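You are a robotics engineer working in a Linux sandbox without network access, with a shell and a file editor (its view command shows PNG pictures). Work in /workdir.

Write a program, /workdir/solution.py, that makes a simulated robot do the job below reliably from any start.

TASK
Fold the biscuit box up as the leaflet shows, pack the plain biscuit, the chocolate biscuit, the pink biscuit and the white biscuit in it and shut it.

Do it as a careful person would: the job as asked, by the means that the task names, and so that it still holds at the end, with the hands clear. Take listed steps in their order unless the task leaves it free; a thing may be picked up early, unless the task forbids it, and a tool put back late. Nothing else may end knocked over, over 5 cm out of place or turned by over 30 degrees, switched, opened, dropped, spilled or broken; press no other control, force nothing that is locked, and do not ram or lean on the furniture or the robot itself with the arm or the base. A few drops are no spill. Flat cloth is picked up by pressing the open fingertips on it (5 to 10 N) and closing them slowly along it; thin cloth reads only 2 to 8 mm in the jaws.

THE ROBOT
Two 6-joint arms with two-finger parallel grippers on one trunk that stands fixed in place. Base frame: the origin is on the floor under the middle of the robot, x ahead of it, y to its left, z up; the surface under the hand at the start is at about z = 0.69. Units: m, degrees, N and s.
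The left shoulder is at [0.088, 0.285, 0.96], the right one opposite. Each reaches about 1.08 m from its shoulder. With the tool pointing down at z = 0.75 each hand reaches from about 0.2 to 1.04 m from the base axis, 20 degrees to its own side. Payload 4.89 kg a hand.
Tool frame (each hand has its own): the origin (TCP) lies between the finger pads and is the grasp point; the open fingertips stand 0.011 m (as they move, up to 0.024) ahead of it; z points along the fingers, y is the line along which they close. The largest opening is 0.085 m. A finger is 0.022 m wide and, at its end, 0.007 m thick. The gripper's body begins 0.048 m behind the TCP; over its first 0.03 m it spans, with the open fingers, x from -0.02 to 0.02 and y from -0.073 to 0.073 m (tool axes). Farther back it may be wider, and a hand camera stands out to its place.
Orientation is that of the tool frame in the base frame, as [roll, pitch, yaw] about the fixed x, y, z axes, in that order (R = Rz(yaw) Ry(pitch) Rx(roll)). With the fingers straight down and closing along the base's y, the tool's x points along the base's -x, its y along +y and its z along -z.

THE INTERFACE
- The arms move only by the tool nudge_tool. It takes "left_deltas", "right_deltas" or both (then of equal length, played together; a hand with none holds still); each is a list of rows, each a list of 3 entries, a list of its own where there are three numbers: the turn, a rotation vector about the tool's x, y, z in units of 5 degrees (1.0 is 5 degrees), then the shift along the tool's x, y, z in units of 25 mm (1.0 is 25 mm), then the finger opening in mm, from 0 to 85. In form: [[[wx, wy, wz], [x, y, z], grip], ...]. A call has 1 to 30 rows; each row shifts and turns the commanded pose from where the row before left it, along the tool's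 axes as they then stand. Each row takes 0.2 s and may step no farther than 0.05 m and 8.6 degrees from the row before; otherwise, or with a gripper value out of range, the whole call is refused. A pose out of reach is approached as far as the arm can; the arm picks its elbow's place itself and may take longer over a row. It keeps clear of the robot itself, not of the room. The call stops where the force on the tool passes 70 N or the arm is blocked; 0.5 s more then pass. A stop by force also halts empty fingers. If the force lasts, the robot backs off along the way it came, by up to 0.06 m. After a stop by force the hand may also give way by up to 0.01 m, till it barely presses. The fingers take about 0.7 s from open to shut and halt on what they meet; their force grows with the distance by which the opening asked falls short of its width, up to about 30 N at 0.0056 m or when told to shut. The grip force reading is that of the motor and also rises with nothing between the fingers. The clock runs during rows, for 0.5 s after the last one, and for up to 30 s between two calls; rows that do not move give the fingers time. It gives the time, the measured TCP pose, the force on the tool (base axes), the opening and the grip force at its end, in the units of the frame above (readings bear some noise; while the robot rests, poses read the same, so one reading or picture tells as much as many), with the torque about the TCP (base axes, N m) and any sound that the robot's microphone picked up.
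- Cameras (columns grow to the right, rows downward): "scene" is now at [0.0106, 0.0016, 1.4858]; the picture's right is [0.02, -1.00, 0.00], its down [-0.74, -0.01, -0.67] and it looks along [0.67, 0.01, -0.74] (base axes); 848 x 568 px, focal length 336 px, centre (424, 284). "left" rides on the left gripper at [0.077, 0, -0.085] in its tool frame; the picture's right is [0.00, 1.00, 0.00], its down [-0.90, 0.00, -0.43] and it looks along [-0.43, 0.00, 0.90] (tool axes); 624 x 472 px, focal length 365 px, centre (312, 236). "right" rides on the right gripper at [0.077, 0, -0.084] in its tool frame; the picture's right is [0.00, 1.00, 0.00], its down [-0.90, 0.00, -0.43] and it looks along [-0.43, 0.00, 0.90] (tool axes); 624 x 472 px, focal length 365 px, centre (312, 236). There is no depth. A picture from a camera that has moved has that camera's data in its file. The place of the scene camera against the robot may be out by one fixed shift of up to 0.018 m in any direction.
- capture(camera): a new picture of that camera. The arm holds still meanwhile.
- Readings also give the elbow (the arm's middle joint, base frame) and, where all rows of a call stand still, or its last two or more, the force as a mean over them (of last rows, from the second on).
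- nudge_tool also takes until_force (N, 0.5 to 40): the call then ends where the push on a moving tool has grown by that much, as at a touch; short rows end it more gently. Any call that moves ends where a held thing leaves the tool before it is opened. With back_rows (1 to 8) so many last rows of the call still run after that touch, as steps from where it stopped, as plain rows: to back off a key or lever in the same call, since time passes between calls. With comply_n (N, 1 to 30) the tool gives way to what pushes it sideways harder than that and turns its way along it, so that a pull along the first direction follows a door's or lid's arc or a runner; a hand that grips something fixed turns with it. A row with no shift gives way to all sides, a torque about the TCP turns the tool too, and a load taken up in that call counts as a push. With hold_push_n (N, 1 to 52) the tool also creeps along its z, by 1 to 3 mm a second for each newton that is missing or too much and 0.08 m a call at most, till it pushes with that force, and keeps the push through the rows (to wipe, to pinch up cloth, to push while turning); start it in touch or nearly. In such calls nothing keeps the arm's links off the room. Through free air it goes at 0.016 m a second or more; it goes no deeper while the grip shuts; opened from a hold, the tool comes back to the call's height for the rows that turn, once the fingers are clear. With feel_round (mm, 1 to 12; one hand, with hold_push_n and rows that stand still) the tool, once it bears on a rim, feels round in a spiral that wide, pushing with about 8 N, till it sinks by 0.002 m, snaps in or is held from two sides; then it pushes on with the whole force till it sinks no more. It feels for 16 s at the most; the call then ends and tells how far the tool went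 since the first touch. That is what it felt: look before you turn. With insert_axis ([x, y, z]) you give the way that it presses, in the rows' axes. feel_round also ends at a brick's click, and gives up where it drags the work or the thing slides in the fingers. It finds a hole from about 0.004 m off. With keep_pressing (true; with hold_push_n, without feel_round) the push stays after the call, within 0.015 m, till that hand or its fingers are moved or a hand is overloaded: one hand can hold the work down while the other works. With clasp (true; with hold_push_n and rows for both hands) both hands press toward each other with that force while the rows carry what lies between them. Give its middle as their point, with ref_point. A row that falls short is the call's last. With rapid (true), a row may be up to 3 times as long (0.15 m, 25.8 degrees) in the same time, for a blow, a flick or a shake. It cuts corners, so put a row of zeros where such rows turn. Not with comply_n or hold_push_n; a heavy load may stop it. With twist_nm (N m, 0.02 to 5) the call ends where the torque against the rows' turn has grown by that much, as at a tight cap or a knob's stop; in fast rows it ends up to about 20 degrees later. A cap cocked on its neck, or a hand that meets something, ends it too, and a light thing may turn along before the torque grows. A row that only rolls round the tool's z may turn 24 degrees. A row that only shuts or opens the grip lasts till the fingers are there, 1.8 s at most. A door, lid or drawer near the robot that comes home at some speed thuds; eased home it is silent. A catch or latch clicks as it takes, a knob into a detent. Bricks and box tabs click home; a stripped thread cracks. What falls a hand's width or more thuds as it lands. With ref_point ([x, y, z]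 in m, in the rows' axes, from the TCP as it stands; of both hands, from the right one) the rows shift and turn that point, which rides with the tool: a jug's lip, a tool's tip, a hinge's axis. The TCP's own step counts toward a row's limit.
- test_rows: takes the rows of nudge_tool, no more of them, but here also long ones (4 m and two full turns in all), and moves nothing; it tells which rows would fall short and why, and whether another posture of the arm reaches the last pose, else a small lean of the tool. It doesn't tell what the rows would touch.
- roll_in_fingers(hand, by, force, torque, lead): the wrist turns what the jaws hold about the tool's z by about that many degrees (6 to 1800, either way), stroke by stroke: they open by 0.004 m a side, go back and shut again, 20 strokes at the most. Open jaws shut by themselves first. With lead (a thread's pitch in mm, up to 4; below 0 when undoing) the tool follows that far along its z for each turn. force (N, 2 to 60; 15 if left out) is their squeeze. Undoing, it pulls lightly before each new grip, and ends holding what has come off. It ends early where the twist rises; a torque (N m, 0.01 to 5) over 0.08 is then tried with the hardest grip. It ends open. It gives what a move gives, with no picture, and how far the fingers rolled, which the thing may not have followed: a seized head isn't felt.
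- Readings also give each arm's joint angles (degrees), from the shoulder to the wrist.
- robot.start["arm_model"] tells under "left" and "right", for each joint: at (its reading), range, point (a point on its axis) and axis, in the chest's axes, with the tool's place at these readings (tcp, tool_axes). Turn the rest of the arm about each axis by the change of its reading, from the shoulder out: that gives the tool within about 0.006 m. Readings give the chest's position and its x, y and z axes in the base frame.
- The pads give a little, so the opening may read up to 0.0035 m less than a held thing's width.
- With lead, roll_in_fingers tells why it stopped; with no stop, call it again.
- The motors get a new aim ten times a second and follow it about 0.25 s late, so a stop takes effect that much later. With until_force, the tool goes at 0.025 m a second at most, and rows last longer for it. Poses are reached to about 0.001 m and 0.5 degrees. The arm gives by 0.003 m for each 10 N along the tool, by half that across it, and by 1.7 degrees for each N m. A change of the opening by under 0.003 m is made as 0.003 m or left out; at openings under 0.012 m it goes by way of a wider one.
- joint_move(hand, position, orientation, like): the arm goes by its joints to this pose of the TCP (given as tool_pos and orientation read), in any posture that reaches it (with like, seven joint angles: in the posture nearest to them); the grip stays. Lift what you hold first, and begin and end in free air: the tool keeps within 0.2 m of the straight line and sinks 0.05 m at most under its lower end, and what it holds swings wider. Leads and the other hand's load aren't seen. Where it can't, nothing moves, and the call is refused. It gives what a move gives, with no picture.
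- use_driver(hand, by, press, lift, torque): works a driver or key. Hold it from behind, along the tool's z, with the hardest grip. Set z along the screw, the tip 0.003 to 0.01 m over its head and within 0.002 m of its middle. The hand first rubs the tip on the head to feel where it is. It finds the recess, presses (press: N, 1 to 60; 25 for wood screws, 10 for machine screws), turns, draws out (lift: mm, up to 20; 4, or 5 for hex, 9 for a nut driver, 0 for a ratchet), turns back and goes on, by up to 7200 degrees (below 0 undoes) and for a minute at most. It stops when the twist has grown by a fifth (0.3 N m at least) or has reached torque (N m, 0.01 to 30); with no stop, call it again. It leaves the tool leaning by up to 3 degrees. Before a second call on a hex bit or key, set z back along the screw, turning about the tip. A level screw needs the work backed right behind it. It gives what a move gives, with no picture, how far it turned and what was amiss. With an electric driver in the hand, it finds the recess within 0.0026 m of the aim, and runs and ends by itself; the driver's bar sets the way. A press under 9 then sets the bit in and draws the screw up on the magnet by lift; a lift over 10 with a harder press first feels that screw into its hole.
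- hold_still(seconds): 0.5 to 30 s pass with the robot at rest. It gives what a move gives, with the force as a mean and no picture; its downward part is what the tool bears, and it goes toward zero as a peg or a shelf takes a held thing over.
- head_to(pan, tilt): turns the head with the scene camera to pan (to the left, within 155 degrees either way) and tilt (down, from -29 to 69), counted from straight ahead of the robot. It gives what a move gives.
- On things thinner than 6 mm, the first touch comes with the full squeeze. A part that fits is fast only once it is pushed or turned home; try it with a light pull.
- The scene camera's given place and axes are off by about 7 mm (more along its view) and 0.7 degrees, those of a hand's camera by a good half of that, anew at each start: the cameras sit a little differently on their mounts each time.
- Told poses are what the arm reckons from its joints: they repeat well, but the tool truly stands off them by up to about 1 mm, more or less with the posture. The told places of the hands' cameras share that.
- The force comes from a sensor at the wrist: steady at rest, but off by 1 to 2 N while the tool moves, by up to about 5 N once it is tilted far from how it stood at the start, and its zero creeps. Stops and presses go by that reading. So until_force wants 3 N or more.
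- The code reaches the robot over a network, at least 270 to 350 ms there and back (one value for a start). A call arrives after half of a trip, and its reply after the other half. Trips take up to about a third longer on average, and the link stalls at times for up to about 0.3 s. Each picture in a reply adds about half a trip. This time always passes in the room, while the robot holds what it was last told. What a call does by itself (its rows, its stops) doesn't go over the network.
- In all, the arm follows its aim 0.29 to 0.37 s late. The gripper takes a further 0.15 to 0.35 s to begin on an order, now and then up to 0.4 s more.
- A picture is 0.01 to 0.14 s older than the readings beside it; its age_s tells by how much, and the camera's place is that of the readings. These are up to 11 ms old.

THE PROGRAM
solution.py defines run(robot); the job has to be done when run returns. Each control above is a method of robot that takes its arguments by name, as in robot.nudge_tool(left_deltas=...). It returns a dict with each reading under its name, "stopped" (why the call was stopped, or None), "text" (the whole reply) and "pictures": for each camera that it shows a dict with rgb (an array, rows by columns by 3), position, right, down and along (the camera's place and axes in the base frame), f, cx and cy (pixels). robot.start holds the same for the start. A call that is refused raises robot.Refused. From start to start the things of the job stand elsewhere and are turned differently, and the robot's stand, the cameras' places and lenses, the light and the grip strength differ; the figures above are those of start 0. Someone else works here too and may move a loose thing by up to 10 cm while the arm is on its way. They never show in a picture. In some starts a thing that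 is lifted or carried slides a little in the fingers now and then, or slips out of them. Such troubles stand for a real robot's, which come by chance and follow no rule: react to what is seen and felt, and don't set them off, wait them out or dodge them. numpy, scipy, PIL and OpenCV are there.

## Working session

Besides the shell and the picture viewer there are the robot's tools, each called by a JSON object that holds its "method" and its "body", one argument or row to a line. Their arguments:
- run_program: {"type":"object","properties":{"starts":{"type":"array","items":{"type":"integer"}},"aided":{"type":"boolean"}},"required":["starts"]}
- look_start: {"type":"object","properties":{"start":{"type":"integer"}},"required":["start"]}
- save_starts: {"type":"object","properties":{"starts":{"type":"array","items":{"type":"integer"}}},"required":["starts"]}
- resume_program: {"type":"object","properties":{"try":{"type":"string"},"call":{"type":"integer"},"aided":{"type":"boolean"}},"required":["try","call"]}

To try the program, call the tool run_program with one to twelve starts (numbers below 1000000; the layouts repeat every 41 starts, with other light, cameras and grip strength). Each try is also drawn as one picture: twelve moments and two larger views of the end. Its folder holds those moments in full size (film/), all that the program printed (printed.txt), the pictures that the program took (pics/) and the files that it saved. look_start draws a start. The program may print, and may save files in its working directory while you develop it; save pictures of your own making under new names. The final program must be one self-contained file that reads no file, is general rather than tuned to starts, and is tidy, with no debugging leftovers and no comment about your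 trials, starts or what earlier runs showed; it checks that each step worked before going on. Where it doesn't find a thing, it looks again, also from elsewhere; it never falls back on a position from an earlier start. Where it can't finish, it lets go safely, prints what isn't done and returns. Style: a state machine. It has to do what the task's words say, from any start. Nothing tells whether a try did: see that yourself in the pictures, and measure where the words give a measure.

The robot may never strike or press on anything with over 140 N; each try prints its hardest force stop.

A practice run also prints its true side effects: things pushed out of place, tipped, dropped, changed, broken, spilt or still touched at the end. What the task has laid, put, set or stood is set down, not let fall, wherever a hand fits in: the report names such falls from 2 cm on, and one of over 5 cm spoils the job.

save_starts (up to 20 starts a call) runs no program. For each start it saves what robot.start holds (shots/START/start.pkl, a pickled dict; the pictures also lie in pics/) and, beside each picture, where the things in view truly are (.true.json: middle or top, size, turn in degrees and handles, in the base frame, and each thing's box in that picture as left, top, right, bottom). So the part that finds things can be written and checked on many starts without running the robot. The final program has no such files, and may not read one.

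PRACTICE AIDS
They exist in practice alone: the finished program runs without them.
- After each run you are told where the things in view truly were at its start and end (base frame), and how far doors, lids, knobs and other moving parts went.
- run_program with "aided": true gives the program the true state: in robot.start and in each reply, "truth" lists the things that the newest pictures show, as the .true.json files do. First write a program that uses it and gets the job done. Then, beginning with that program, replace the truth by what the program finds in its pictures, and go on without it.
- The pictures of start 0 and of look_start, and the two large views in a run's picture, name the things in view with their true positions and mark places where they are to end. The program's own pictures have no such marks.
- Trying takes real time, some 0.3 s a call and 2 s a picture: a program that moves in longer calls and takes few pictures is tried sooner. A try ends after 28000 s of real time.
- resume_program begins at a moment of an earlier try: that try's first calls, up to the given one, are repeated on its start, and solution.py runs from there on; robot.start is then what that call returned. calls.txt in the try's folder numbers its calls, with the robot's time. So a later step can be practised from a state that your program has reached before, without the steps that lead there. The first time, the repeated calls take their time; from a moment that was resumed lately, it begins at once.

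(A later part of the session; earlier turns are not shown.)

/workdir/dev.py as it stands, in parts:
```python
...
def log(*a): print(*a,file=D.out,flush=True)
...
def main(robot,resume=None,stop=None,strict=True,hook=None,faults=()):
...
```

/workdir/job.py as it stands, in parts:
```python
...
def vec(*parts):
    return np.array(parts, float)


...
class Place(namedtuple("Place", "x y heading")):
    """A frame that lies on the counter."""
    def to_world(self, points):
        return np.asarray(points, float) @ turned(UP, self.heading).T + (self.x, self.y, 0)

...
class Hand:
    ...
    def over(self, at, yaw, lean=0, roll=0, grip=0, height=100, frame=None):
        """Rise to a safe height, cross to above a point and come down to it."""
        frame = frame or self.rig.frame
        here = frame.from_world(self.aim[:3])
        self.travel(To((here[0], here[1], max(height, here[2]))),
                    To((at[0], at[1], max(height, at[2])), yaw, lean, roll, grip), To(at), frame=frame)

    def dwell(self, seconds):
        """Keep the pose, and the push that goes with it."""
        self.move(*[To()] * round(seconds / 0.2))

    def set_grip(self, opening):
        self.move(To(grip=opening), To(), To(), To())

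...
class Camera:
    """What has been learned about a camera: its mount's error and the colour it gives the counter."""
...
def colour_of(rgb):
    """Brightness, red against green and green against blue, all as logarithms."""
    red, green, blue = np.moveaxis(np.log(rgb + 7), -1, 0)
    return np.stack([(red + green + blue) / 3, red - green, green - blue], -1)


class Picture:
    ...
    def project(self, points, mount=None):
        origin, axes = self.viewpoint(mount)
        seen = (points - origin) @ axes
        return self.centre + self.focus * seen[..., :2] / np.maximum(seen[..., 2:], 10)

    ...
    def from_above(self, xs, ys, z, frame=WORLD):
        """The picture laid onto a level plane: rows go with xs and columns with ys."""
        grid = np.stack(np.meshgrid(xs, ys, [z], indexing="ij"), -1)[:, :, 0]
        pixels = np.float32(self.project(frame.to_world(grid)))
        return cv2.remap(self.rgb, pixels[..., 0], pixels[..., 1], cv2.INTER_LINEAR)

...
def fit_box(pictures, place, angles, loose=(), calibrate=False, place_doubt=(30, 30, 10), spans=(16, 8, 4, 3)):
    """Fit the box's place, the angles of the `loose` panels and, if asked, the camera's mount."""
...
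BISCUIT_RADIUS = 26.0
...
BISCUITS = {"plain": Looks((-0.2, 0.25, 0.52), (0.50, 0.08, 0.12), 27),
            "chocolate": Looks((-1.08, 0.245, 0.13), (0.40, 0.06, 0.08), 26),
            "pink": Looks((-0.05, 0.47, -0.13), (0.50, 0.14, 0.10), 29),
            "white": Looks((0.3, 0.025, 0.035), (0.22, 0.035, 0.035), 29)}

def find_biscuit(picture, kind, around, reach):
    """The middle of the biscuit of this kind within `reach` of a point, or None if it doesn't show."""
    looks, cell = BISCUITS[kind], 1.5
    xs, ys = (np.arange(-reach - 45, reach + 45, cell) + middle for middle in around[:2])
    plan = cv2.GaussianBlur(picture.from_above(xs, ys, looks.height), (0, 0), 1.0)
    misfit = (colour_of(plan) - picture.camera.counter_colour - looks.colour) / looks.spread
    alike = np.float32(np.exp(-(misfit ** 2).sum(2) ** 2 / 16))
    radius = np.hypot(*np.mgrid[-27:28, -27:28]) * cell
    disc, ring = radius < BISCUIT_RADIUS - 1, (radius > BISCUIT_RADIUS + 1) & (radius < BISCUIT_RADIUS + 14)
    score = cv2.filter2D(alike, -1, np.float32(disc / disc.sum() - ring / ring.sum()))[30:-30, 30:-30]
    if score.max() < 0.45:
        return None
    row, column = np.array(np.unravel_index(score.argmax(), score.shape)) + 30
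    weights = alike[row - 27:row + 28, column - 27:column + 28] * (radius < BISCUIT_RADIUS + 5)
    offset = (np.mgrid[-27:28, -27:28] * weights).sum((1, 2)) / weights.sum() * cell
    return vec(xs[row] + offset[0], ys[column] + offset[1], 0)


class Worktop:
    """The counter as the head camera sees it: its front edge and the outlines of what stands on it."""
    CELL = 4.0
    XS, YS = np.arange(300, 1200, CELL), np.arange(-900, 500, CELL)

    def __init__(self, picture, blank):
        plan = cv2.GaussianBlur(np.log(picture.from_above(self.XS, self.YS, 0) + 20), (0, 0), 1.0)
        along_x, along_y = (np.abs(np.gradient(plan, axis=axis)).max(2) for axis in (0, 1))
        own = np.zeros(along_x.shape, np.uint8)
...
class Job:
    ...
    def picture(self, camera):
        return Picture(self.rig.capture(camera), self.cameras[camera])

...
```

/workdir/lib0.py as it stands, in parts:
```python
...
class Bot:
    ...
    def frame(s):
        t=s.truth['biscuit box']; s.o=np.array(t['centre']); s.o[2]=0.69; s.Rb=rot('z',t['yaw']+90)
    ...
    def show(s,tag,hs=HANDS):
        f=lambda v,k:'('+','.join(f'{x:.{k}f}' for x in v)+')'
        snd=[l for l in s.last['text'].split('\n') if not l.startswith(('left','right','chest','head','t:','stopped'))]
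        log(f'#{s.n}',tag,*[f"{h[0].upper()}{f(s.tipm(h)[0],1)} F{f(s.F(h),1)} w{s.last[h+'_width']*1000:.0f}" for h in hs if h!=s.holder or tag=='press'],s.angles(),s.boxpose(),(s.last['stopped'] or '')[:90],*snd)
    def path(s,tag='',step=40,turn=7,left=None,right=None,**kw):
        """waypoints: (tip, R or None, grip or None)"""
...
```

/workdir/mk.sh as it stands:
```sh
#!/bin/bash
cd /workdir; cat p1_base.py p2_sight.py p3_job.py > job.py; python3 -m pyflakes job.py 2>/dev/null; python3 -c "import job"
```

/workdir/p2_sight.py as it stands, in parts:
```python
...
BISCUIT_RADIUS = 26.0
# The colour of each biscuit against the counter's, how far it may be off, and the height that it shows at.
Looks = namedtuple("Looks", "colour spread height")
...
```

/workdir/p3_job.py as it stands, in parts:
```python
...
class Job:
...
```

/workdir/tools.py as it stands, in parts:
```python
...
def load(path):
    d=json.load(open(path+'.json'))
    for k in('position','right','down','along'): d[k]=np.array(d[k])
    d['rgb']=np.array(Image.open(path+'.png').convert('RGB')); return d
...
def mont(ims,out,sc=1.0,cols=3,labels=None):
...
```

```bash
cd /workdir; cat runs/061_start179/log.txt | cut -c1-170 | sed 's/ g0.[0-9]//; s/crease_ear:1//' | grep -v -E "park:|hold_down|locate" | head -130
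```

```text
== EARS after call 94 t=0 RS=82 RF=-1 RB=-1 LS=82 LB=-1 LF=-1
   fit left err (2.9,0.0,0.5) 192 0.97 0.3 left side=81 right side=82 
#102 006 L(-118.2,131.2,75.4) F(-0.3,-0.0,0.6) w12.7  
#103 007 L(-118.7,131.6,14.1) F(-0.1,0.1,0.6) w12.7  
#104 008 L(-86.2,86.4,10.7) F(-1.4,-0.6,0.4) w52.4 LF=92 LS=86 
#105 010 L(-54.9,79.6,17.7) F(0.2,-0.4,-0.2) w23.6 LF=149 
#106 014 L(-54.9,79.6,14.2) F(-0.3,-0.6,-0.2) w23.6  
#107 014 L(-54.9,79.6,14.2) F(0.2,-0.6,-0.3) w23.6  
#108 015 L(-98.1,70.0,73.4) F(-0.3,-0.4,-0.2) w39.6 LF=89 LS=82 
#109 006 L(118.1,133.0,76.7) F(-0.6,-0.5,0.5) w13.9  
#110 007 L(118.1,131.7,14.0) F(-0.1,0.3,0.6) w13.9  
#111 008 L(86.5,86.4,10.2) F(0.7,-0.4,-0.3) w52.8 LB=101 LS=91 
#112 010 L(54.3,79.8,17.6) F(0.6,0.1,-0.8) w23.2 LB=149 LS=86 
#113 014 L(55.0,79.7,14.2) F(0.3,-0.2,-1.1) w23.2  
#114 014 L(55.0,79.7,14.2) F(0.4,-0.5,-1.0) w23.2  
#115 015 L(97.7,70.8,73.4) F(-0.5,-0.1,-0.8) w40.0 LB=89 LS=82 
#116 ears:1073 R(-4.7,-14.3,7.3) F(0.5,0.7,1.4) w0.0 box(634,-192,1,-1,0) 
#117 ears:1073 R(-14.3,-40.1,70.8) F(-0.1,0.9,-0.8) w0.0  
   fit right err (1.8,1.1,0.3) 154 0.95 0.4 left back ear=89 left front ear=88 left side=83 right side=83 
   fit right err (1.5,1.4,0.3) 180 0.97 0.3 left back ear=88 left front ear=88 left side=82 right side=81 
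#130 006 R(-119.0,-131.9,75.0) F(-0.3,0.4,-0.1) w13.2  
#131 007 R(-118.7,-131.8,13.7) F(-0.4,0.9,-0.4) w13.2  
#132 008 R(-86.7,-87.0,10.7) F(-1.0,0.6,0.8) w52.0 RF=90 RS=86 
#133 010 R(-55.3,-80.1,18.0) F(1.0,0.3,0.5) w23.2 RF=149 
#134 014 R(-55.3,-80.1,14.4) F(0.5,-0.1,0.2) w23.2  
#135 014 R(-55.3,-80.1,14.4) F(0.2,0.4,0.1) w23.2  
#136 015 R(-99.4,-70.3,73.3) F(-0.0,0.3,-0.5) w40.4 RF=89 RS=82 
#137 006 R(117.5,-132.8,76.0) F(-0.9,0.9,-1.0) w14.4  
#138 007 R(117.7,-132.0,13.8) F(-0.2,0.6,-0.1) w14.4  
#139 008 R(85.1,-87.4,11.1) F(1.8,-0.3,-0.2) w52.0 RB=89 RS=86 
#140 010 R(54.1,-80.4,17.2) F(0.0,-0.1,0.6) w23.2 RB=148 
#141 014 R(54.2,-80.4,13.8) F(0.4,0.1,0.2) w23.2  
#142 014 R(54.2,-80.4,13.9) F(0.6,-0.2,0.0) w23.2  
#143 015 R(97.4,-70.8,73.4) F(0.4,0.2,0.0) w40.0 RB=88 RS=83 
#144 ears:1073 L(-0.8,16.6,7.6) F(2.5,-2.2,11.3) w0.0 box(632,-190,1,-1,0) 
#145 ears:1073 L(-2.4,17.1,7.8) F(0.8,0.2,1.3) w0.0  
#146 ears:1073 L(-12.4,44.1,71.9) F(-0.1,-0.5,-0.1) w0.0  
   fit right err (2.3,1.1,0.3) 165 0.95 0.5 left back ear=90 left front ear=88 left side=84 right back ear=89 right front ear=88 right side=83 
   fit right err (2.4,1.0,0.3) 176 0.99 0.3 left back ear=89 left front ear=88 left side=83 right back ear=89 right front ear=88 right side=83 
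== FRONT_WALL after call 152 t=452 RS=83 RF=89 RB=88 LS=82 LB=89 LF=89
#153 pinch:894 R(0.5,-88.7,69.1) F(-0.0,0.2,0.3) w38.4  
#154 pinch:895 R(-0.4,-88.8,15.7) F(-0.0,0.2,0.4) w38.4  
#155 pinch:896 R(-0.2,-85.7,16.8) F(0.1,-0.2,-0.1) w2.9 box(631,-188,2,-1,0) RS=90 
#156 bring_to:922 R(24.0,-64.5,15.9) F(-0.8,-0.3,0.2) w2.9 box(662,-167,2,-5,0) 
#157 bring_to:925 R(0.2,-86.0,15.9) F(-0.2,-0.5,0.0) w2.9  
#158 bring_to:926 R(-0.0,-86.1,14.9) F(-0.5,-0.0,0.2) w34.8 RS=83 
#159 bring_to:926 R(-0.1,-86.0,85.7) F(0.3,0.2,0.0) w34.8  
   fit right err (1.8,0.8,0.2) 178 0.98 0.3 left back ear=89 left front ear=88 left side=83 right back ear=89 right front ear=88 right side=83 
#164 pinch:894 L(25.6,89.1,69.4) F(-0.1,0.2,0.6) w36.7  
#165 pinch:895 L(25.5,89.4,16.4) F(-0.6,-0.4,0.0) w36.7  
#166 pinch:896 L(25.8,86.6,17.6) F(0.0,-0.4,-0.4) w2.9 LS=90 
   fit right err (1.0,2.0,0.3) 152 0.97 0.3 left back ear=88 left front ear=88 left side=90 right back ear=88 right front ear=88 right side=81 
#169 slip_under:1096 R(-205.4,-22.3,21.3) F(-0.0,0.1,1.3) w0.0  
#170 slip_under:1098 L(31.3,85.1,26.4) F(0.4,-0.7,1.4) w2.9 box(664,-167,17,-5,11) BW=10 
#171 slip_under:1099 R(-176.2,-22.3,20.6) F(-0.0,0.3,1.2) w0.0  
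#172 slip_under:1100 L(26.5,86.0,16.8) F(2.3,-0.5,1.6) w3.2 box(663,-166,6,-4,2) LS=92 IW=6 WT=7 FW=13 BW=1 
#173 front_wall:1113 L(26.6,85.7,16.2) F(-3.7,3.0,19.9) w3.2 box(663,-166,4,-4,2) 
#174 front_wall:1113 L(26.7,85.8,16.2) F(1.2,0.6,20.6) w3.2  
#175 front_wall:1114 R(-86.7,-21.7,94.2) F(-1.5,0.3,0.3) w0.0 box(663,-167,1,-4,0) LS=90 FW=85 
#176 front_wall:1115 R(-36.9,-22.4,32.3) F(1.7,0.5,5.3) w0.0 IW=30 WT=97 FW=90 RF=93 RS=90 LF=92 
#177 front_wall:1116 R(-37.2,-22.4,31.9) F(1.2,0.6,5.0) w0.0 RF=90 LF=90 
#178 front_wall:1118 R(-120.1,-22.5,109.9) F(-0.3,0.1,-0.4) w0.0 IW=14 WT=57 FW=52 RF=88 RS=83 
== INNER_WALL after call 178 t=526 RS=83 RF=88 RB=88 LS=90 LB=89 LF=90 BW=1 IW=14 WT=57 FW=52
#179 inner_wall:1142 R(-99.8,-21.8,68.0) F(-0.5,-1.1,1.5) w80.8  
#180 inner_wall:1143 R(-53.5,-21.6,71.8) F(-3.5,-1.2,1.4) w81.6 FW=88 RF=93 
#181 inner_wall:1146 R(-67.6,-22.3,67.2) F(-1.9,-1.8,0.8) w52.4 g1.3 box(665,-168,4,-3,1) WT=54 RF=91 
#182 inner_wall:1146 R(-62.1,-21.9,50.1) F(-2.7,-0.7,1.5) w47.5 g1.5 box(665,-167,1,-3,0) WT=58 FW=86 
#183 inner_wall:1146 R(-59.9,-21.6,40.4) F(-1.4,-0.4,3.5) w43.7 WT=73 FW=88 IW=21 RF=95 RS=86 
#184 inner_wall:1146 R(-58.9,-22.0,34.7) F(-0.8,0.7,4.0) w41.3 g1.1 WT=88 RS=90 
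#185 inner_wall:1146 R(-58.0,-21.6,25.7) F(0.1,0.3,5.3) w38.9 WT=98 IW=30 FW=90 
#186 inner_wall:1146 R(-60.9,-21.5,14.4) F(2.0,0.3,3.6) w32.9 IW=52 RF=92 
#187 inner_wall:1146 R(-63.8,-21.3,11.9) F(3.6,3.3,4.2) w26.0 IW=60 
#188 inner_wall:1147 R(-73.7,-21.0,13.7) F(0.7,3.5,-2.8) w9.2 box(662,-167,2,-4,0) IW=108 WT=72 
#189 inner_wall:1150 R(-73.6,-21.9,14.2) F(-0.0,0.4,0.1) w30.4 IW=102 WT=78 
#190 inner_wall:1150 R(-73.8,-21.8,69.3) F(-0.4,0.1,-0.4) w30.4  
#191 inner_wall:1151 R(-71.6,-11.3,58.7) F(0.2,0.3,0.4) w0.0  
#192 inner_wall:1152 R(-70.6,-11.3,53.4) F(-2.4,-2.1,22.8) w0.0 WT=89 IW=90 heard: click, click 
#193 inner_wall:1152 R(-70.6,-11.3,53.3) F(-0.8,0.5,24.7) w0.0  
#194 inner_wall:1154 R(-72.8,-12.5,53.9) F(-0.2,0.2,0.1) w0.0  
#195 inner_wall:1154 R(-73.0,-12.2,94.0) F(-0.4,0.1,-0.3) w0.0  
#196 inner_wall:1160 L(25.1,86.5,15.4) F(0.5,-1.1,2.8) w2.9  
#197 inner_wall:1160 L(24.9,87.5,13.5) F(-0.1,-0.4,-0.6) w34.8 box(661,-165,2,-5,0) 
#198 inner_wall:1160 L(25.1,87.1,84.4) F(0.3,0.0,-0.2) w34.8  
== TURN after call 198 t=572 RS=90 RF=92 RB=88 LS=90 LB=89 LF=90 BW=1 IW=90 WT=89 FW=90
== END 198 t=572 RS=90 RF=92 RB=88 LS=90 LB=89 LF=90 BW=1 IW=90 WT=89 FW=90
```

```bash
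cd /workdir; ls runs/056_start40; cat runs/056_start40/printed.txt; cat > w/moved.py <<'E'
import sys,glob,json,pickle,numpy as np
sys.path.insert(0,'/workdir')
import job as J
from tools import load
for run in sorted(glob.glob(f'runs/{sys.argv[1]}_start*')):
    st=int(run.split('start')[1]); lay=st%41
    fs=glob.glob(f'shots/{lay}/pics/*scene.true.json')+glob.glob(f'shots/{lay}/*scene.true.json')
    if not fs: print(run,'no truth'); continue
    T=json.load(open(fs[0])); T=T if isinstance(T,list) else T.get('things',T)
    tr={t['name']:np.array(t['centre'])*1000-[0,0,690] for t in T if 'centre' in t}
    cams={n:J.Camera(n) for n in J.MOUNT_DOUBT}
    pics=sorted(f[:-4] for f in glob.glob(run+'/pics/*.png') if '/000_' not in f)
    out=[]; k=0
    for p in pics:
        n=p.split('_')[-1]
        if n=='left' and (cams[n].counter_tint is None or int(p.split('/')[-1][:3])>380):
            c=load(p); P=J.Picture(c,cams[n])
            if int(p.split('/')[-1][:3])>380 and c['position'][1]*1000>tr['biscuit tray'][1]-60 if 'biscuit tray' in tr else True:
                for kind in J.BISCUITS:
                    t=tr.get(kind+' biscuit')
                    if t is None: continue
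                    s=J.find_biscuit(P,kind,t,110)
                    if s is not None: out.append(round(float(np.linalg.norm(s[:2]-t[:2]))))
        if n=='right' and k<5:
            k+=1; P=J.Picture(load(p),cams[n]); t=[x for x in T if x['name']=='biscuit box'][0]
            pl=J.Place(*tr['biscuit box'][:2],t['yaw']+90)
            f=J.fit_box([P],pl,J.FLAT,calibrate=True); out.append(f'b{f.share:.1f}')
    print(st,*out)
E
python3 w/moved.py 056
```

```text
calls.txt
film
film.png
pics
printed.txt
solution.py
The biscuits are packed and the box is shut.
164 b1.0 b1.0 b1.0 b1.0 b1.0 23 8 8 9 8 10 9 2 8 9 8 7 12 4 9 8 10 8 7 7
165 b1.0 b0.9 b1.0 b1.0 b1.0 3 7 2 91 2 9 5 6 6 2 99 2 4 2 92 2 96 96 4
167 b1.0 b0.9 b1.0 b1.0 b1.0 2 2 2 5 2 8 4 2 2 4 2 12 5 2 5 2 8 4 1
168 b1.0 b0.9 b1.0 b1.0 b1.0 6 4 7 5 4 5 9 7 3 6 5 5 9 12 6 5 4 4 5 4
172 b1.0 b1.0 b1.0 b1.0 b1.0 10 5 6 3 3 3 7 5 6 3 3 8 6 3 2 6 3 3
173 b1.0 b0.9 b1.0 b1.0 b1.0 2 3 0 1 1 15 5 2 1 1 7 2 0 15 5 2 1 2 7 2 3 0 1 1 2 4 0 1 1 1 1
174 b1.0 b0.9 b1.0 b1.0 b1.0 4 2 4 1 2 4 3 2 4 1 1 5 0 4 1 1 4 1 1
176 b1.0 b1.0 b1.0 b1.0 b1.0 7 5 7 6 7 5 9 7 5 8 6 5 8 6 8 7 8 7 7 6
179 b1.0 b0.9 b1.0 b1.0 b1.0
180 b1.0 b1.0 b1.0 b1.0 b1.0 7 3 5 1 4 13 9 4 20 3 6 3 5 2 2 7 5 1 3 8 1 3
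181 b1.0 b1.0 b1.0 b1.0 b1.0 1 19 3 5 3 4 4 15 0 4 5 7 10 5 3 15 1 4 4 8 9 5 19 5 4 4 4 1 2 84 4 4 4 4 4 136
runs/056_start40 no truth
```

```bash
cd /workdir; python3 - <<'E'
from tools import *
fs=[f[:-4] for f in sorted(glob.glob('runs/056_start165/pics/*left.png')) if int(f.split('/')[-1][:3])>380][:9]
mont([load(f)['rgb'] for f in fs],'w/a.png',0.7,3,[f[-8:] for f in fs])
E
```

```text
(no output)
```

View /workdir/w/a.png

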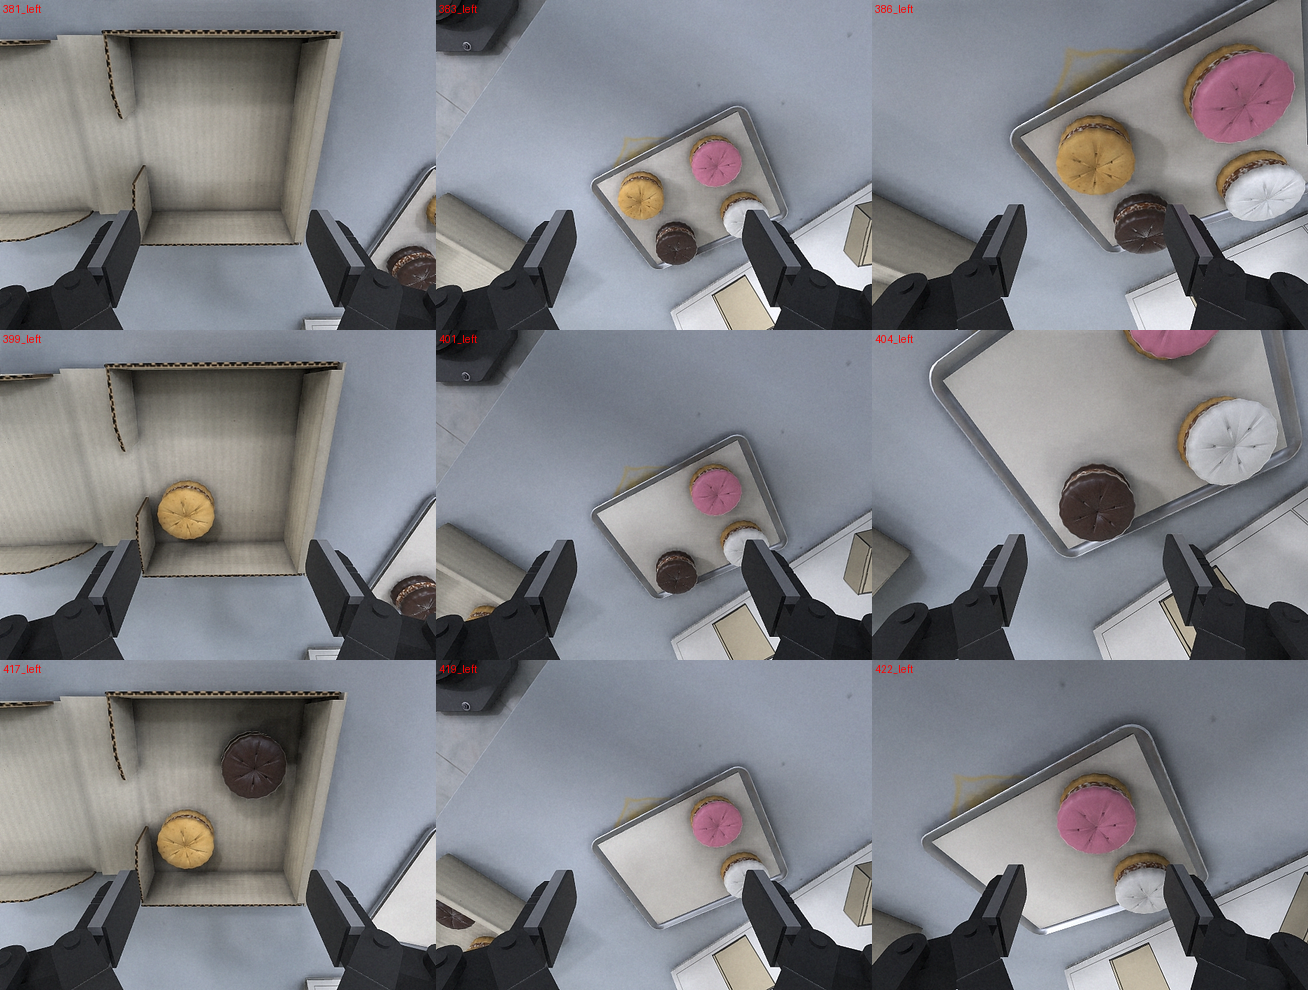

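```bash
cd /workdir; cat > w/scores.py <<'E'
import sys,glob,json,pickle,numpy as np,inspect,re
sys.path.insert(0,'/workdir')
import job as J
from tools import load
src=inspect.getsource(J.find_biscuit).replace('    if score.max() < ','    LAST[0]=score.max()\n    if score.max() < ')
J.LAST=[0]; exec(src,J.__dict__)
res=[]
for run in sorted(sum([glob.glob(f'runs/{r}_start*') for r in sys.argv[1:]],[])):
    st=int(run.split('start')[1]); lay=st%41
    fs=glob.glob(f'shots/{lay}/pics/*scene.true.json')+glob.glob(f'shots/{lay}/*scene.true.json')
    if not fs: continue
    T=json.load(open(fs[0])); T=T if isinstance(T,list) else T.get('things',T)
    tr={t['name']:np.array(t['centre'])*1000-[0,0,690] for t in T if 'centre' in t}
    if 'white biscuit' not in tr: continue
    cam=J.Camera('left')
    pics=sorted(f[:-4] for f in glob.glob(run+'/pics/*left.png') if '/000_' not in f)
    J.Picture(load(pics[0]),cam)
    for p in pics:
        c=load(p)
        yaw=np.degrees(np.arctan2(*c['right'][[1,0]]))
        if int(p.split('/')[-1][:3])<330 or abs(c['right'][1]-1)<0.02: continue
        P=J.Picture(c,cam)
        for kind in J.BISCUITS:
            t=tr.get(kind+' biscuit')
            if t is None: continue
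            s=J.find_biscuit(P,kind,t,150)
            if s is not None: res.append((kind,p,round(c['position'][2],2),float(np.linalg.norm(s[:2]-t[:2])),J.LAST[0],s[:2]-t[:2]))
for kind in J.BISCUITS:
    g=[r[4] for r in res if r[0]==kind and r[3]<25]
    print(kind,len(g),np.round(np.percentile(g,[0,5,25,50,100]),2))
for r in res:
    if r[3]>=25 and r[0]=='white' or r[3]>=25 and r[4]<0.7: print(r[0],r[1][5:],r[2],round(r[3]),round(r[4],2),r[5].round())
E
python3 w/scores.py 055 056 | head -70
```

```text
plain 54 [0.72 0.79 0.86 0.89 0.99]
chocolate 90 [0.48 0.52 0.73 0.88 0.95]
pink 128 [0.48 0.65 0.89 0.96 1.  ]
white 142 [0.46 0.51 0.64 0.73 0.92]
white 055_start130/pics/406_left 0.87 136 0.61 [  38. -130.]
white 055_start130/pics/444_left 0.87 148 0.49 [  54. -138.]
white 055_start142/pics/401_left 0.85 130 0.52 [127. -29.]
white 055_start142/pics/405_left 0.85 129 0.53 [126. -29.]
white 055_start142/pics/443_left 0.85 115 0.47 [-41. 108.]
white 055_start146/pics/420_left 0.85 123 0.68 [123.  -5.]
white 055_start149/pics/420_left 0.85 61 0.51 [ 53. -31.]
white 055_start151/pics/393_left 0.85 62 0.53 [ 38. -49.]
white 055_start154/pics/406_left 0.85 57 0.47 [54. 16.]
white 055_start158/pics/402_left 0.85 86 0.68 [81. 28.]
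white 055_start158/pics/404_left 0.85 68 0.48 [-40. -55.]
white 055_start158/pics/407_left 0.85 86 0.68 [82. 28.]
white 055_start158/pics/443_left 0.85 113 0.61 [110.  26.]
white 055_start158/pics/461_left 0.86 150 0.68 [144. -42.]
white 055_start159/pics/439_left 0.85 120 0.47 [-24. 117.]
white 056_start165/pics/383_left 0.96 91 0.49 [79. 46.]
white 056_start165/pics/401_left 0.96 99 0.49 [89. 42.]
white 056_start165/pics/419_left 0.96 92 0.48 [80. 46.]
white 056_start165/pics/422_left 0.85 93 0.59 [75. 56.]
white 056_start165/pics/438_left 0.96 92 0.48 [80. 46.]
white 056_start173/pics/394_left 0.85 197 0.73 [135. 143.]
white 056_start173/pics/398_left 0.85 197 0.76 [136. 142.]
white 056_start181/pics/396_left 0.85 179 0.61 [ 98. 150.]
white 056_start181/pics/400_left 0.85 179 0.61 [ 98. 150.]
```

```bash
cd /workdir; python3 - <<'E'
from tools import *
fs=['055_start130/pics/406_left','055_start142/pics/401_left','055_start146/pics/420_left','055_start149/pics/420_left','055_start151/pics/393_left','055_start158/pics/402_left','055_start158/pics/461_left','056_start173/pics/398_left','056_start181/pics/396_left']
mont([load('runs/'+f)['rgb'] for f in fs],'w/a.png',0.7,3,fs)
E
```

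```text
(no output)
```

View /workdir/w/a.png

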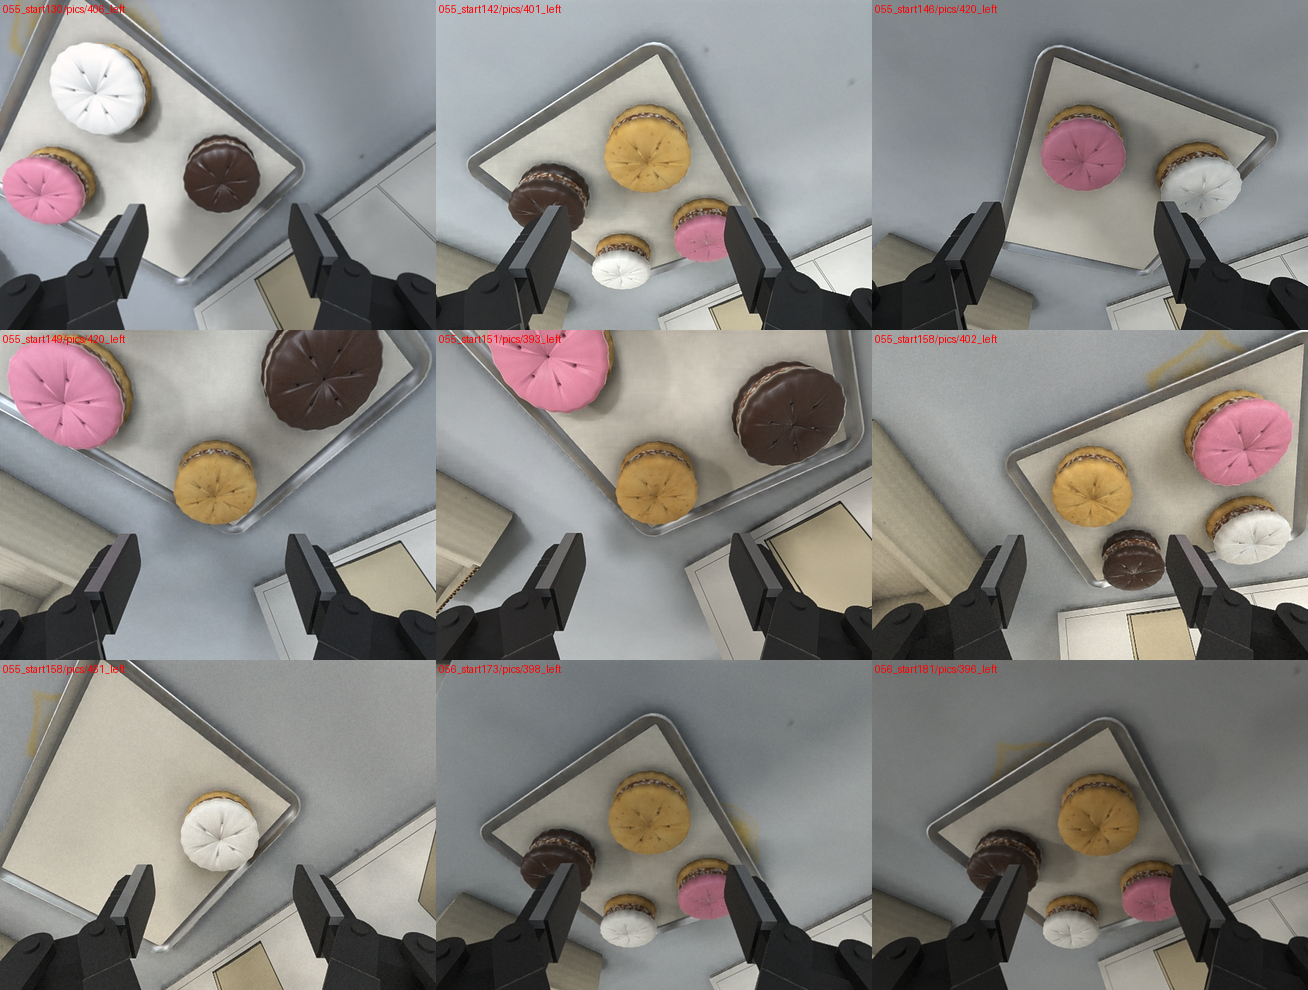

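```bash
cd /workdir; python3 - <<'E'
s=open('p2_sight.py').read()
a=s.index('def find_biscuit'); b=s.index('class Worktop')
s=s[:a]+'''def roundness(image, radius):
    """For each cell, the share of the circle around it along which an edge of the image runs."""
    slope_x, slope_y = np.gradient(image, axis=(0, 1))
    rows, columns = image.shape[:2]
    margin, headings = int(radius) + 1, np.arange(0, 180, 12)
    total = np.zeros((rows, columns), np.float32)
    for c, s in map(cos_sin, headings):
        across, along = (np.linalg.norm(a * slope_x + b * slope_y, axis=2) for a, b in ((c, s), (-s, c)))
        edge = np.pad(cv2.dilate(np.uint8((across > 0.012) & (along < 0.35 * across)), np.ones((2, 2))), margin)
        for way in (1, -1):
            row, column = margin + round(way * radius * c), margin + round(way * radius * s)
            total += edge[row:row + rows, column:column + columns]
    return total / (2 * len(headings))


def find_biscuit(picture, kind, around, reach):
    """The middle of the biscuit of this kind within `reach` of a point, or None if it doesn't show."""
    looks, cell = BISCUITS[kind], 1.5
    xs, ys = (np.arange(-reach - 45, reach + 45, cell) + middle for middle in around[:2])
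    colour = colour_of(cv2.GaussianBlur(picture.from_above(xs, ys, looks.height), (0, 0), 1.0))
    misfit = (colour - picture.camera.counter_colour - looks.colour) / looks.spread
    alike = np.float32(np.exp(-(misfit ** 2).sum(2) ** 2 / 16))
    radius = np.hypot(*np.mgrid[-27:28, -27:28]) * cell
    disc = np.float32(radius < BISCUIT_RADIUS - 3)
    score = (cv2.filter2D(alike, -1, disc / disc.sum()) * roundness(colour, BISCUIT_RADIUS / cell))[30:-30, 30:-30]
    if score.max() < 0.45:
        return None
    row, column = np.array(np.unravel_index(score.argmax(), score.shape)) + 30
    weights = alike[row - 27:row + 28, column - 27:column + 28] * (radius < BISCUIT_RADIUS + 5)
    offset = (np.mgrid[-27:28, -27:28] * weights).sum((1, 2)) / weights.sum() * cell
    return vec(xs[row] + offset[0], ys[column] + offset[1], 0)


'''+s[b:]
open('p2_sight.py','w').write(s)
E
./mk.sh
cat > w/bisdata.py <<'E'
"""plan crops (colour arrays) with labels for the biscuit finder"""
import sys,glob,json,pickle,numpy as np,re
sys.path.insert(0,'/workdir'); sys.path.insert(0,'/workdir/w')
import job as J, dev
from tools import load
data=[]
for run in sorted(glob.glob('runs/053_start*')+glob.glob('runs/055_start*')):
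    job,d=pickle.load(open(run+'/PACK.pkl','rb'))
    pics=sorted(f[:-4] for f in glob.glob(run+'/pics/*.png') if '/000_' not in f)
    bis={k[:-8]:v[:3] for k,v in d['bis'].items()}; k=0; on=False; frame=job.rig.frame
    for l in open(run+'/log.txt'):
        if l.startswith('== PACK'): on=True
        if l.startswith('== SHUT'): on=False
        for m in re.finditer(r' (pla|cho|pin|whi)\(([-\d]+),([-\d]+),([-\d]+)',l):
            if on: bis[[n for n in J.BISCUITS if n.startswith(m[1])][0]]=frame.to_world([float(x) for x in m.groups()[1:]])
        m=re.match(r'#(\d+) (\S+) (left|right|scene) ',l)
        if m:
            k+=1
            if on and m[3]=='left' or m[3]=='scene' and k==1: data.append((pics[k-1],job.cameras[m[3]],dict(bis),m[2].split(':')[0]))
pickle.dump(data,open('w/bisdata.pkl','wb')); print(len(data))
E
python3 w/bisdata.py
cat > w/scores.py <<'E'
import sys,pickle,numpy as np,inspect,cv2
sys.path.insert(0,'/workdir')
import job as J
from tools import load
src=inspect.getsource(J.find_biscuit).replace('    if score.max() < ','    LAST[:]=score,xs[30:-30],ys[30:-30]\n    if score.max() < ')
J.LAST=[0]; exec(src,J.__dict__)
res=[]
for p,cam,bis,fn in pickle.load(open('w/bisdata.pkl','rb')):
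    P=J.Picture(load(p),cam)
    o=P.told_origin; a=P.told_axes[:,2]; c=o-a*o[2]/a[2]
    if cam.name=='scene': c=np.array([700,100,0])
    for kind in J.BISCUITS:
        t=bis[kind]
        J.find_biscuit(P,kind,c,170); sc,xs,ys=J.LAST
        d=np.hypot(*np.meshgrid(xs-t[0],ys-t[1],indexing='ij'))
        px=P.project(np.array([[t[0]+26*np.cos(a),t[1]+26*np.sin(a),28] for a in np.arange(0,6.28,0.4)]))
        inside=((px>0)&(px<P.rgb.shape[1::-1])).all()
        e=None; ts=np.nan
        if inside and d.min()<2:
            ts=sc[d<10].max(); s=J.find_biscuit(P,kind,t,20)
            if s is not None: e=np.linalg.norm(s[:2]-t[:2])
        res.append((kind,p,fn,ts,sc[d>30].max(),e,np.linalg.norm(t[:2]-c[:2])))
pickle.dump(res,open('w/scores.pkl','wb'))
for fn in sorted({r[2] for r in res}):
  for kind in J.BISCUITS:
    R=[r for r in res if r[0]==kind and r[2]==fn]
    g=[r[3] for r in R if r[3]==r[3]]; n=[r[3] for r in R if r[3]==r[3] and r[6]<60]; e=[r[5] for r in R if r[5] is not None]
    pc=lambda g,q:np.round(np.percentile(g,q),2) if g else ''
    print(fn,kind,len(g),'true',pc(g,[0,10,50]),'near',pc(n,[0,10,50]),'false',pc([r[4] for r in R],[50,90,100]),'err',pc(e,[50,90,100]))
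E
time python3 w/scores.py
```

```text
239
locate plain 64 true [0.99 1.   1.  ] near [0.99 1.   1.  ] false [0.18 0.21 0.35] err [3.62 4.77 5.11]
locate chocolate 48 true [0.71 0.75 0.79] near  false [0.14 0.2  0.23] err [2.98 5.74 7.63]
locate pink 35 true [0.   0.99 1.  ] near  false [0.14 0.2  0.32] err [2.59 3.94 5.83]
locate white 16 true [0.88 0.93 0.97] near [0.88 0.93 0.97] false [0.28 0.4  0.44] err [3.26 5.64 6.24]
pick plain 27 true [0.   0.99 1.  ] near [0.97 0.99 1.  ] false [0.12 0.2  0.32] err [1.53 2.82 3.34]
pick chocolate 40 true [0.1  0.36 0.9 ] near [0.92 0.93 0.96] false [0.12 0.27 0.4 ] err [ 1.46  6.65 16.75]
pick pink 45 true [0.09 0.52 1.  ] near [1. 1. 1.] false [0.14 0.2  0.32] err [1.73 7.54 9.52]
pick white 54 true [0.14 0.43 0.98] near [0.89 0.94 0.99] false [0.4  0.52 0.62] err [2.15 4.93 7.54]
seek_biscuit plain 15 true [0.24 0.89 1.  ] near [0.98 0.98 0.99] false [0.09 0.19 0.25] err [2.2  3.34 4.39]
seek_biscuit chocolate 32 true [0.15 0.23 0.96] near [0.93 0.93 0.96] false [0.08 0.16 0.35] err [1.12 2.75 4.08]
seek_biscuit pink 45 true [0.99 1.   1.  ] near [1. 1. 1.] false [0.15 0.18 0.28] err [1.6  3.24 3.67]
seek_biscuit white 64 true [0.73 0.94 0.99] near [0.93 0.97 0.99] false [0.35 0.48 0.55] err [1.84 3.51 4.91]
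survey plain 16 true [0.89 0.93 0.96] near [0.95 0.95 0.95] false [0.23 0.33 0.37] err [2.42 4.13 5.72]
survey chocolate 16 true [0.92 0.93 0.97] near [0.93 0.95 0.97] false [0.22 0.25 0.3 ] err [1.82 3.7  5.34]
survey pink 16 true [0.96 0.98 1.  ] near [0.97 0.97 1.  ] false [0.14 0.19 0.25] err [1.71 4.21 5.14]
survey white 16 true [0.7  0.97 1.  ] near [0.7  0.88 1.  ] false [0.33 0.43 0.43] err [2.3  4.02 6.09]
real	1m28.401s
user	1m26.651s
sys	0m0.264s
```

```bash
cd /workdir; python3 - <<'E'
s=open('p2_sight.py').read()
a=s.index('# The colour of each biscuit'); b=s.index('def roundness')
s=s[:a]+'''# Each biscuit's colour against the counter's, how far that may be off, the height that it shows at,
# and the least score that tells it from other things; paper has much the colour of the white one.
Looks = namedtuple("Looks", "colour spread height least")
BISCUITS = {"plain": Looks((-0.2, 0.25, 0.52), (0.50, 0.08, 0.12), 27, 0.5),
            "chocolate": Looks((-1.08, 0.245, 0.13), (0.40, 0.06, 0.08), 26, 0.5),
            "pink": Looks((-0.05, 0.47, -0.13), (0.50, 0.14, 0.10), 29, 0.5),
            "white": Looks((0.3, 0.025, 0.035), (0.22, 0.035, 0.035), 29, 0.68)}


'''+s[b:]
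s=s.replace("if score.max() < 0.45:","if score.max() < looks.least:")
open('p2_sight.py','w').write(s)
E
./mk.sh
cat > w/exp_drop.py <<'E'
import os, numpy as np, job as J, dev
sd0=J.Job.set_down
CASES={185:('pink',(-65,0)),186:('pink',(-81,0)),188:('white',(5,0)),191:('chocolate',(-84,20)),193:('white',(-66,10))}
done=set()
def set_down(self,kind,spot,yaw,lean):
    st=int(os.getcwd().split('start')[-1]) if 'start' in os.getcwd() else START[0]
    k,at=CASES[st]
    if kind==k and not done:
        done.add(1); self.left.over((*at,J.CARRY_HEIGHT),yaw,lean,grip=None,height=J.CARRY_HEIGHT)
        dev.log('   DROP'); self.left.set_grip(70); self.left.dwell(1); self.left.set_grip(49)
    sd0(self,kind,spot,yaw,lean)
START=[None]
def install(robot):
    t=[x for x in robot.start.get('truth',[]) if x['name']=='biscuit box'][0]['centre']
    import json,glob
    best=None
    for st in CASES:
        T=json.load(open(glob.glob(f'/workdir/shots/{st%41}/pics/*scene.true.json')[0])); T=T if isinstance(T,list) else T['things']
        c=[x for x in T if x['name']=='biscuit box'][0]['centre']; d=np.linalg.norm(np.subtract(c,t))
        if best is None or d<best[0]: best=(d,st)
    START[0]=best[1]; J.Job.set_down=set_down
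E
ls shots/21/pics | head -4
cat > solution.py <<'E'
import sys; sys.path.insert(0,'/workdir'); sys.path.insert(0,'/workdir/w')
import dev, exp_drop
def run(robot):
    exp_drop.install(robot); dev.main(robot,strict=False)
E
```

```text
000_left.json
000_left.png
000_left.true.json
000_right.json
```

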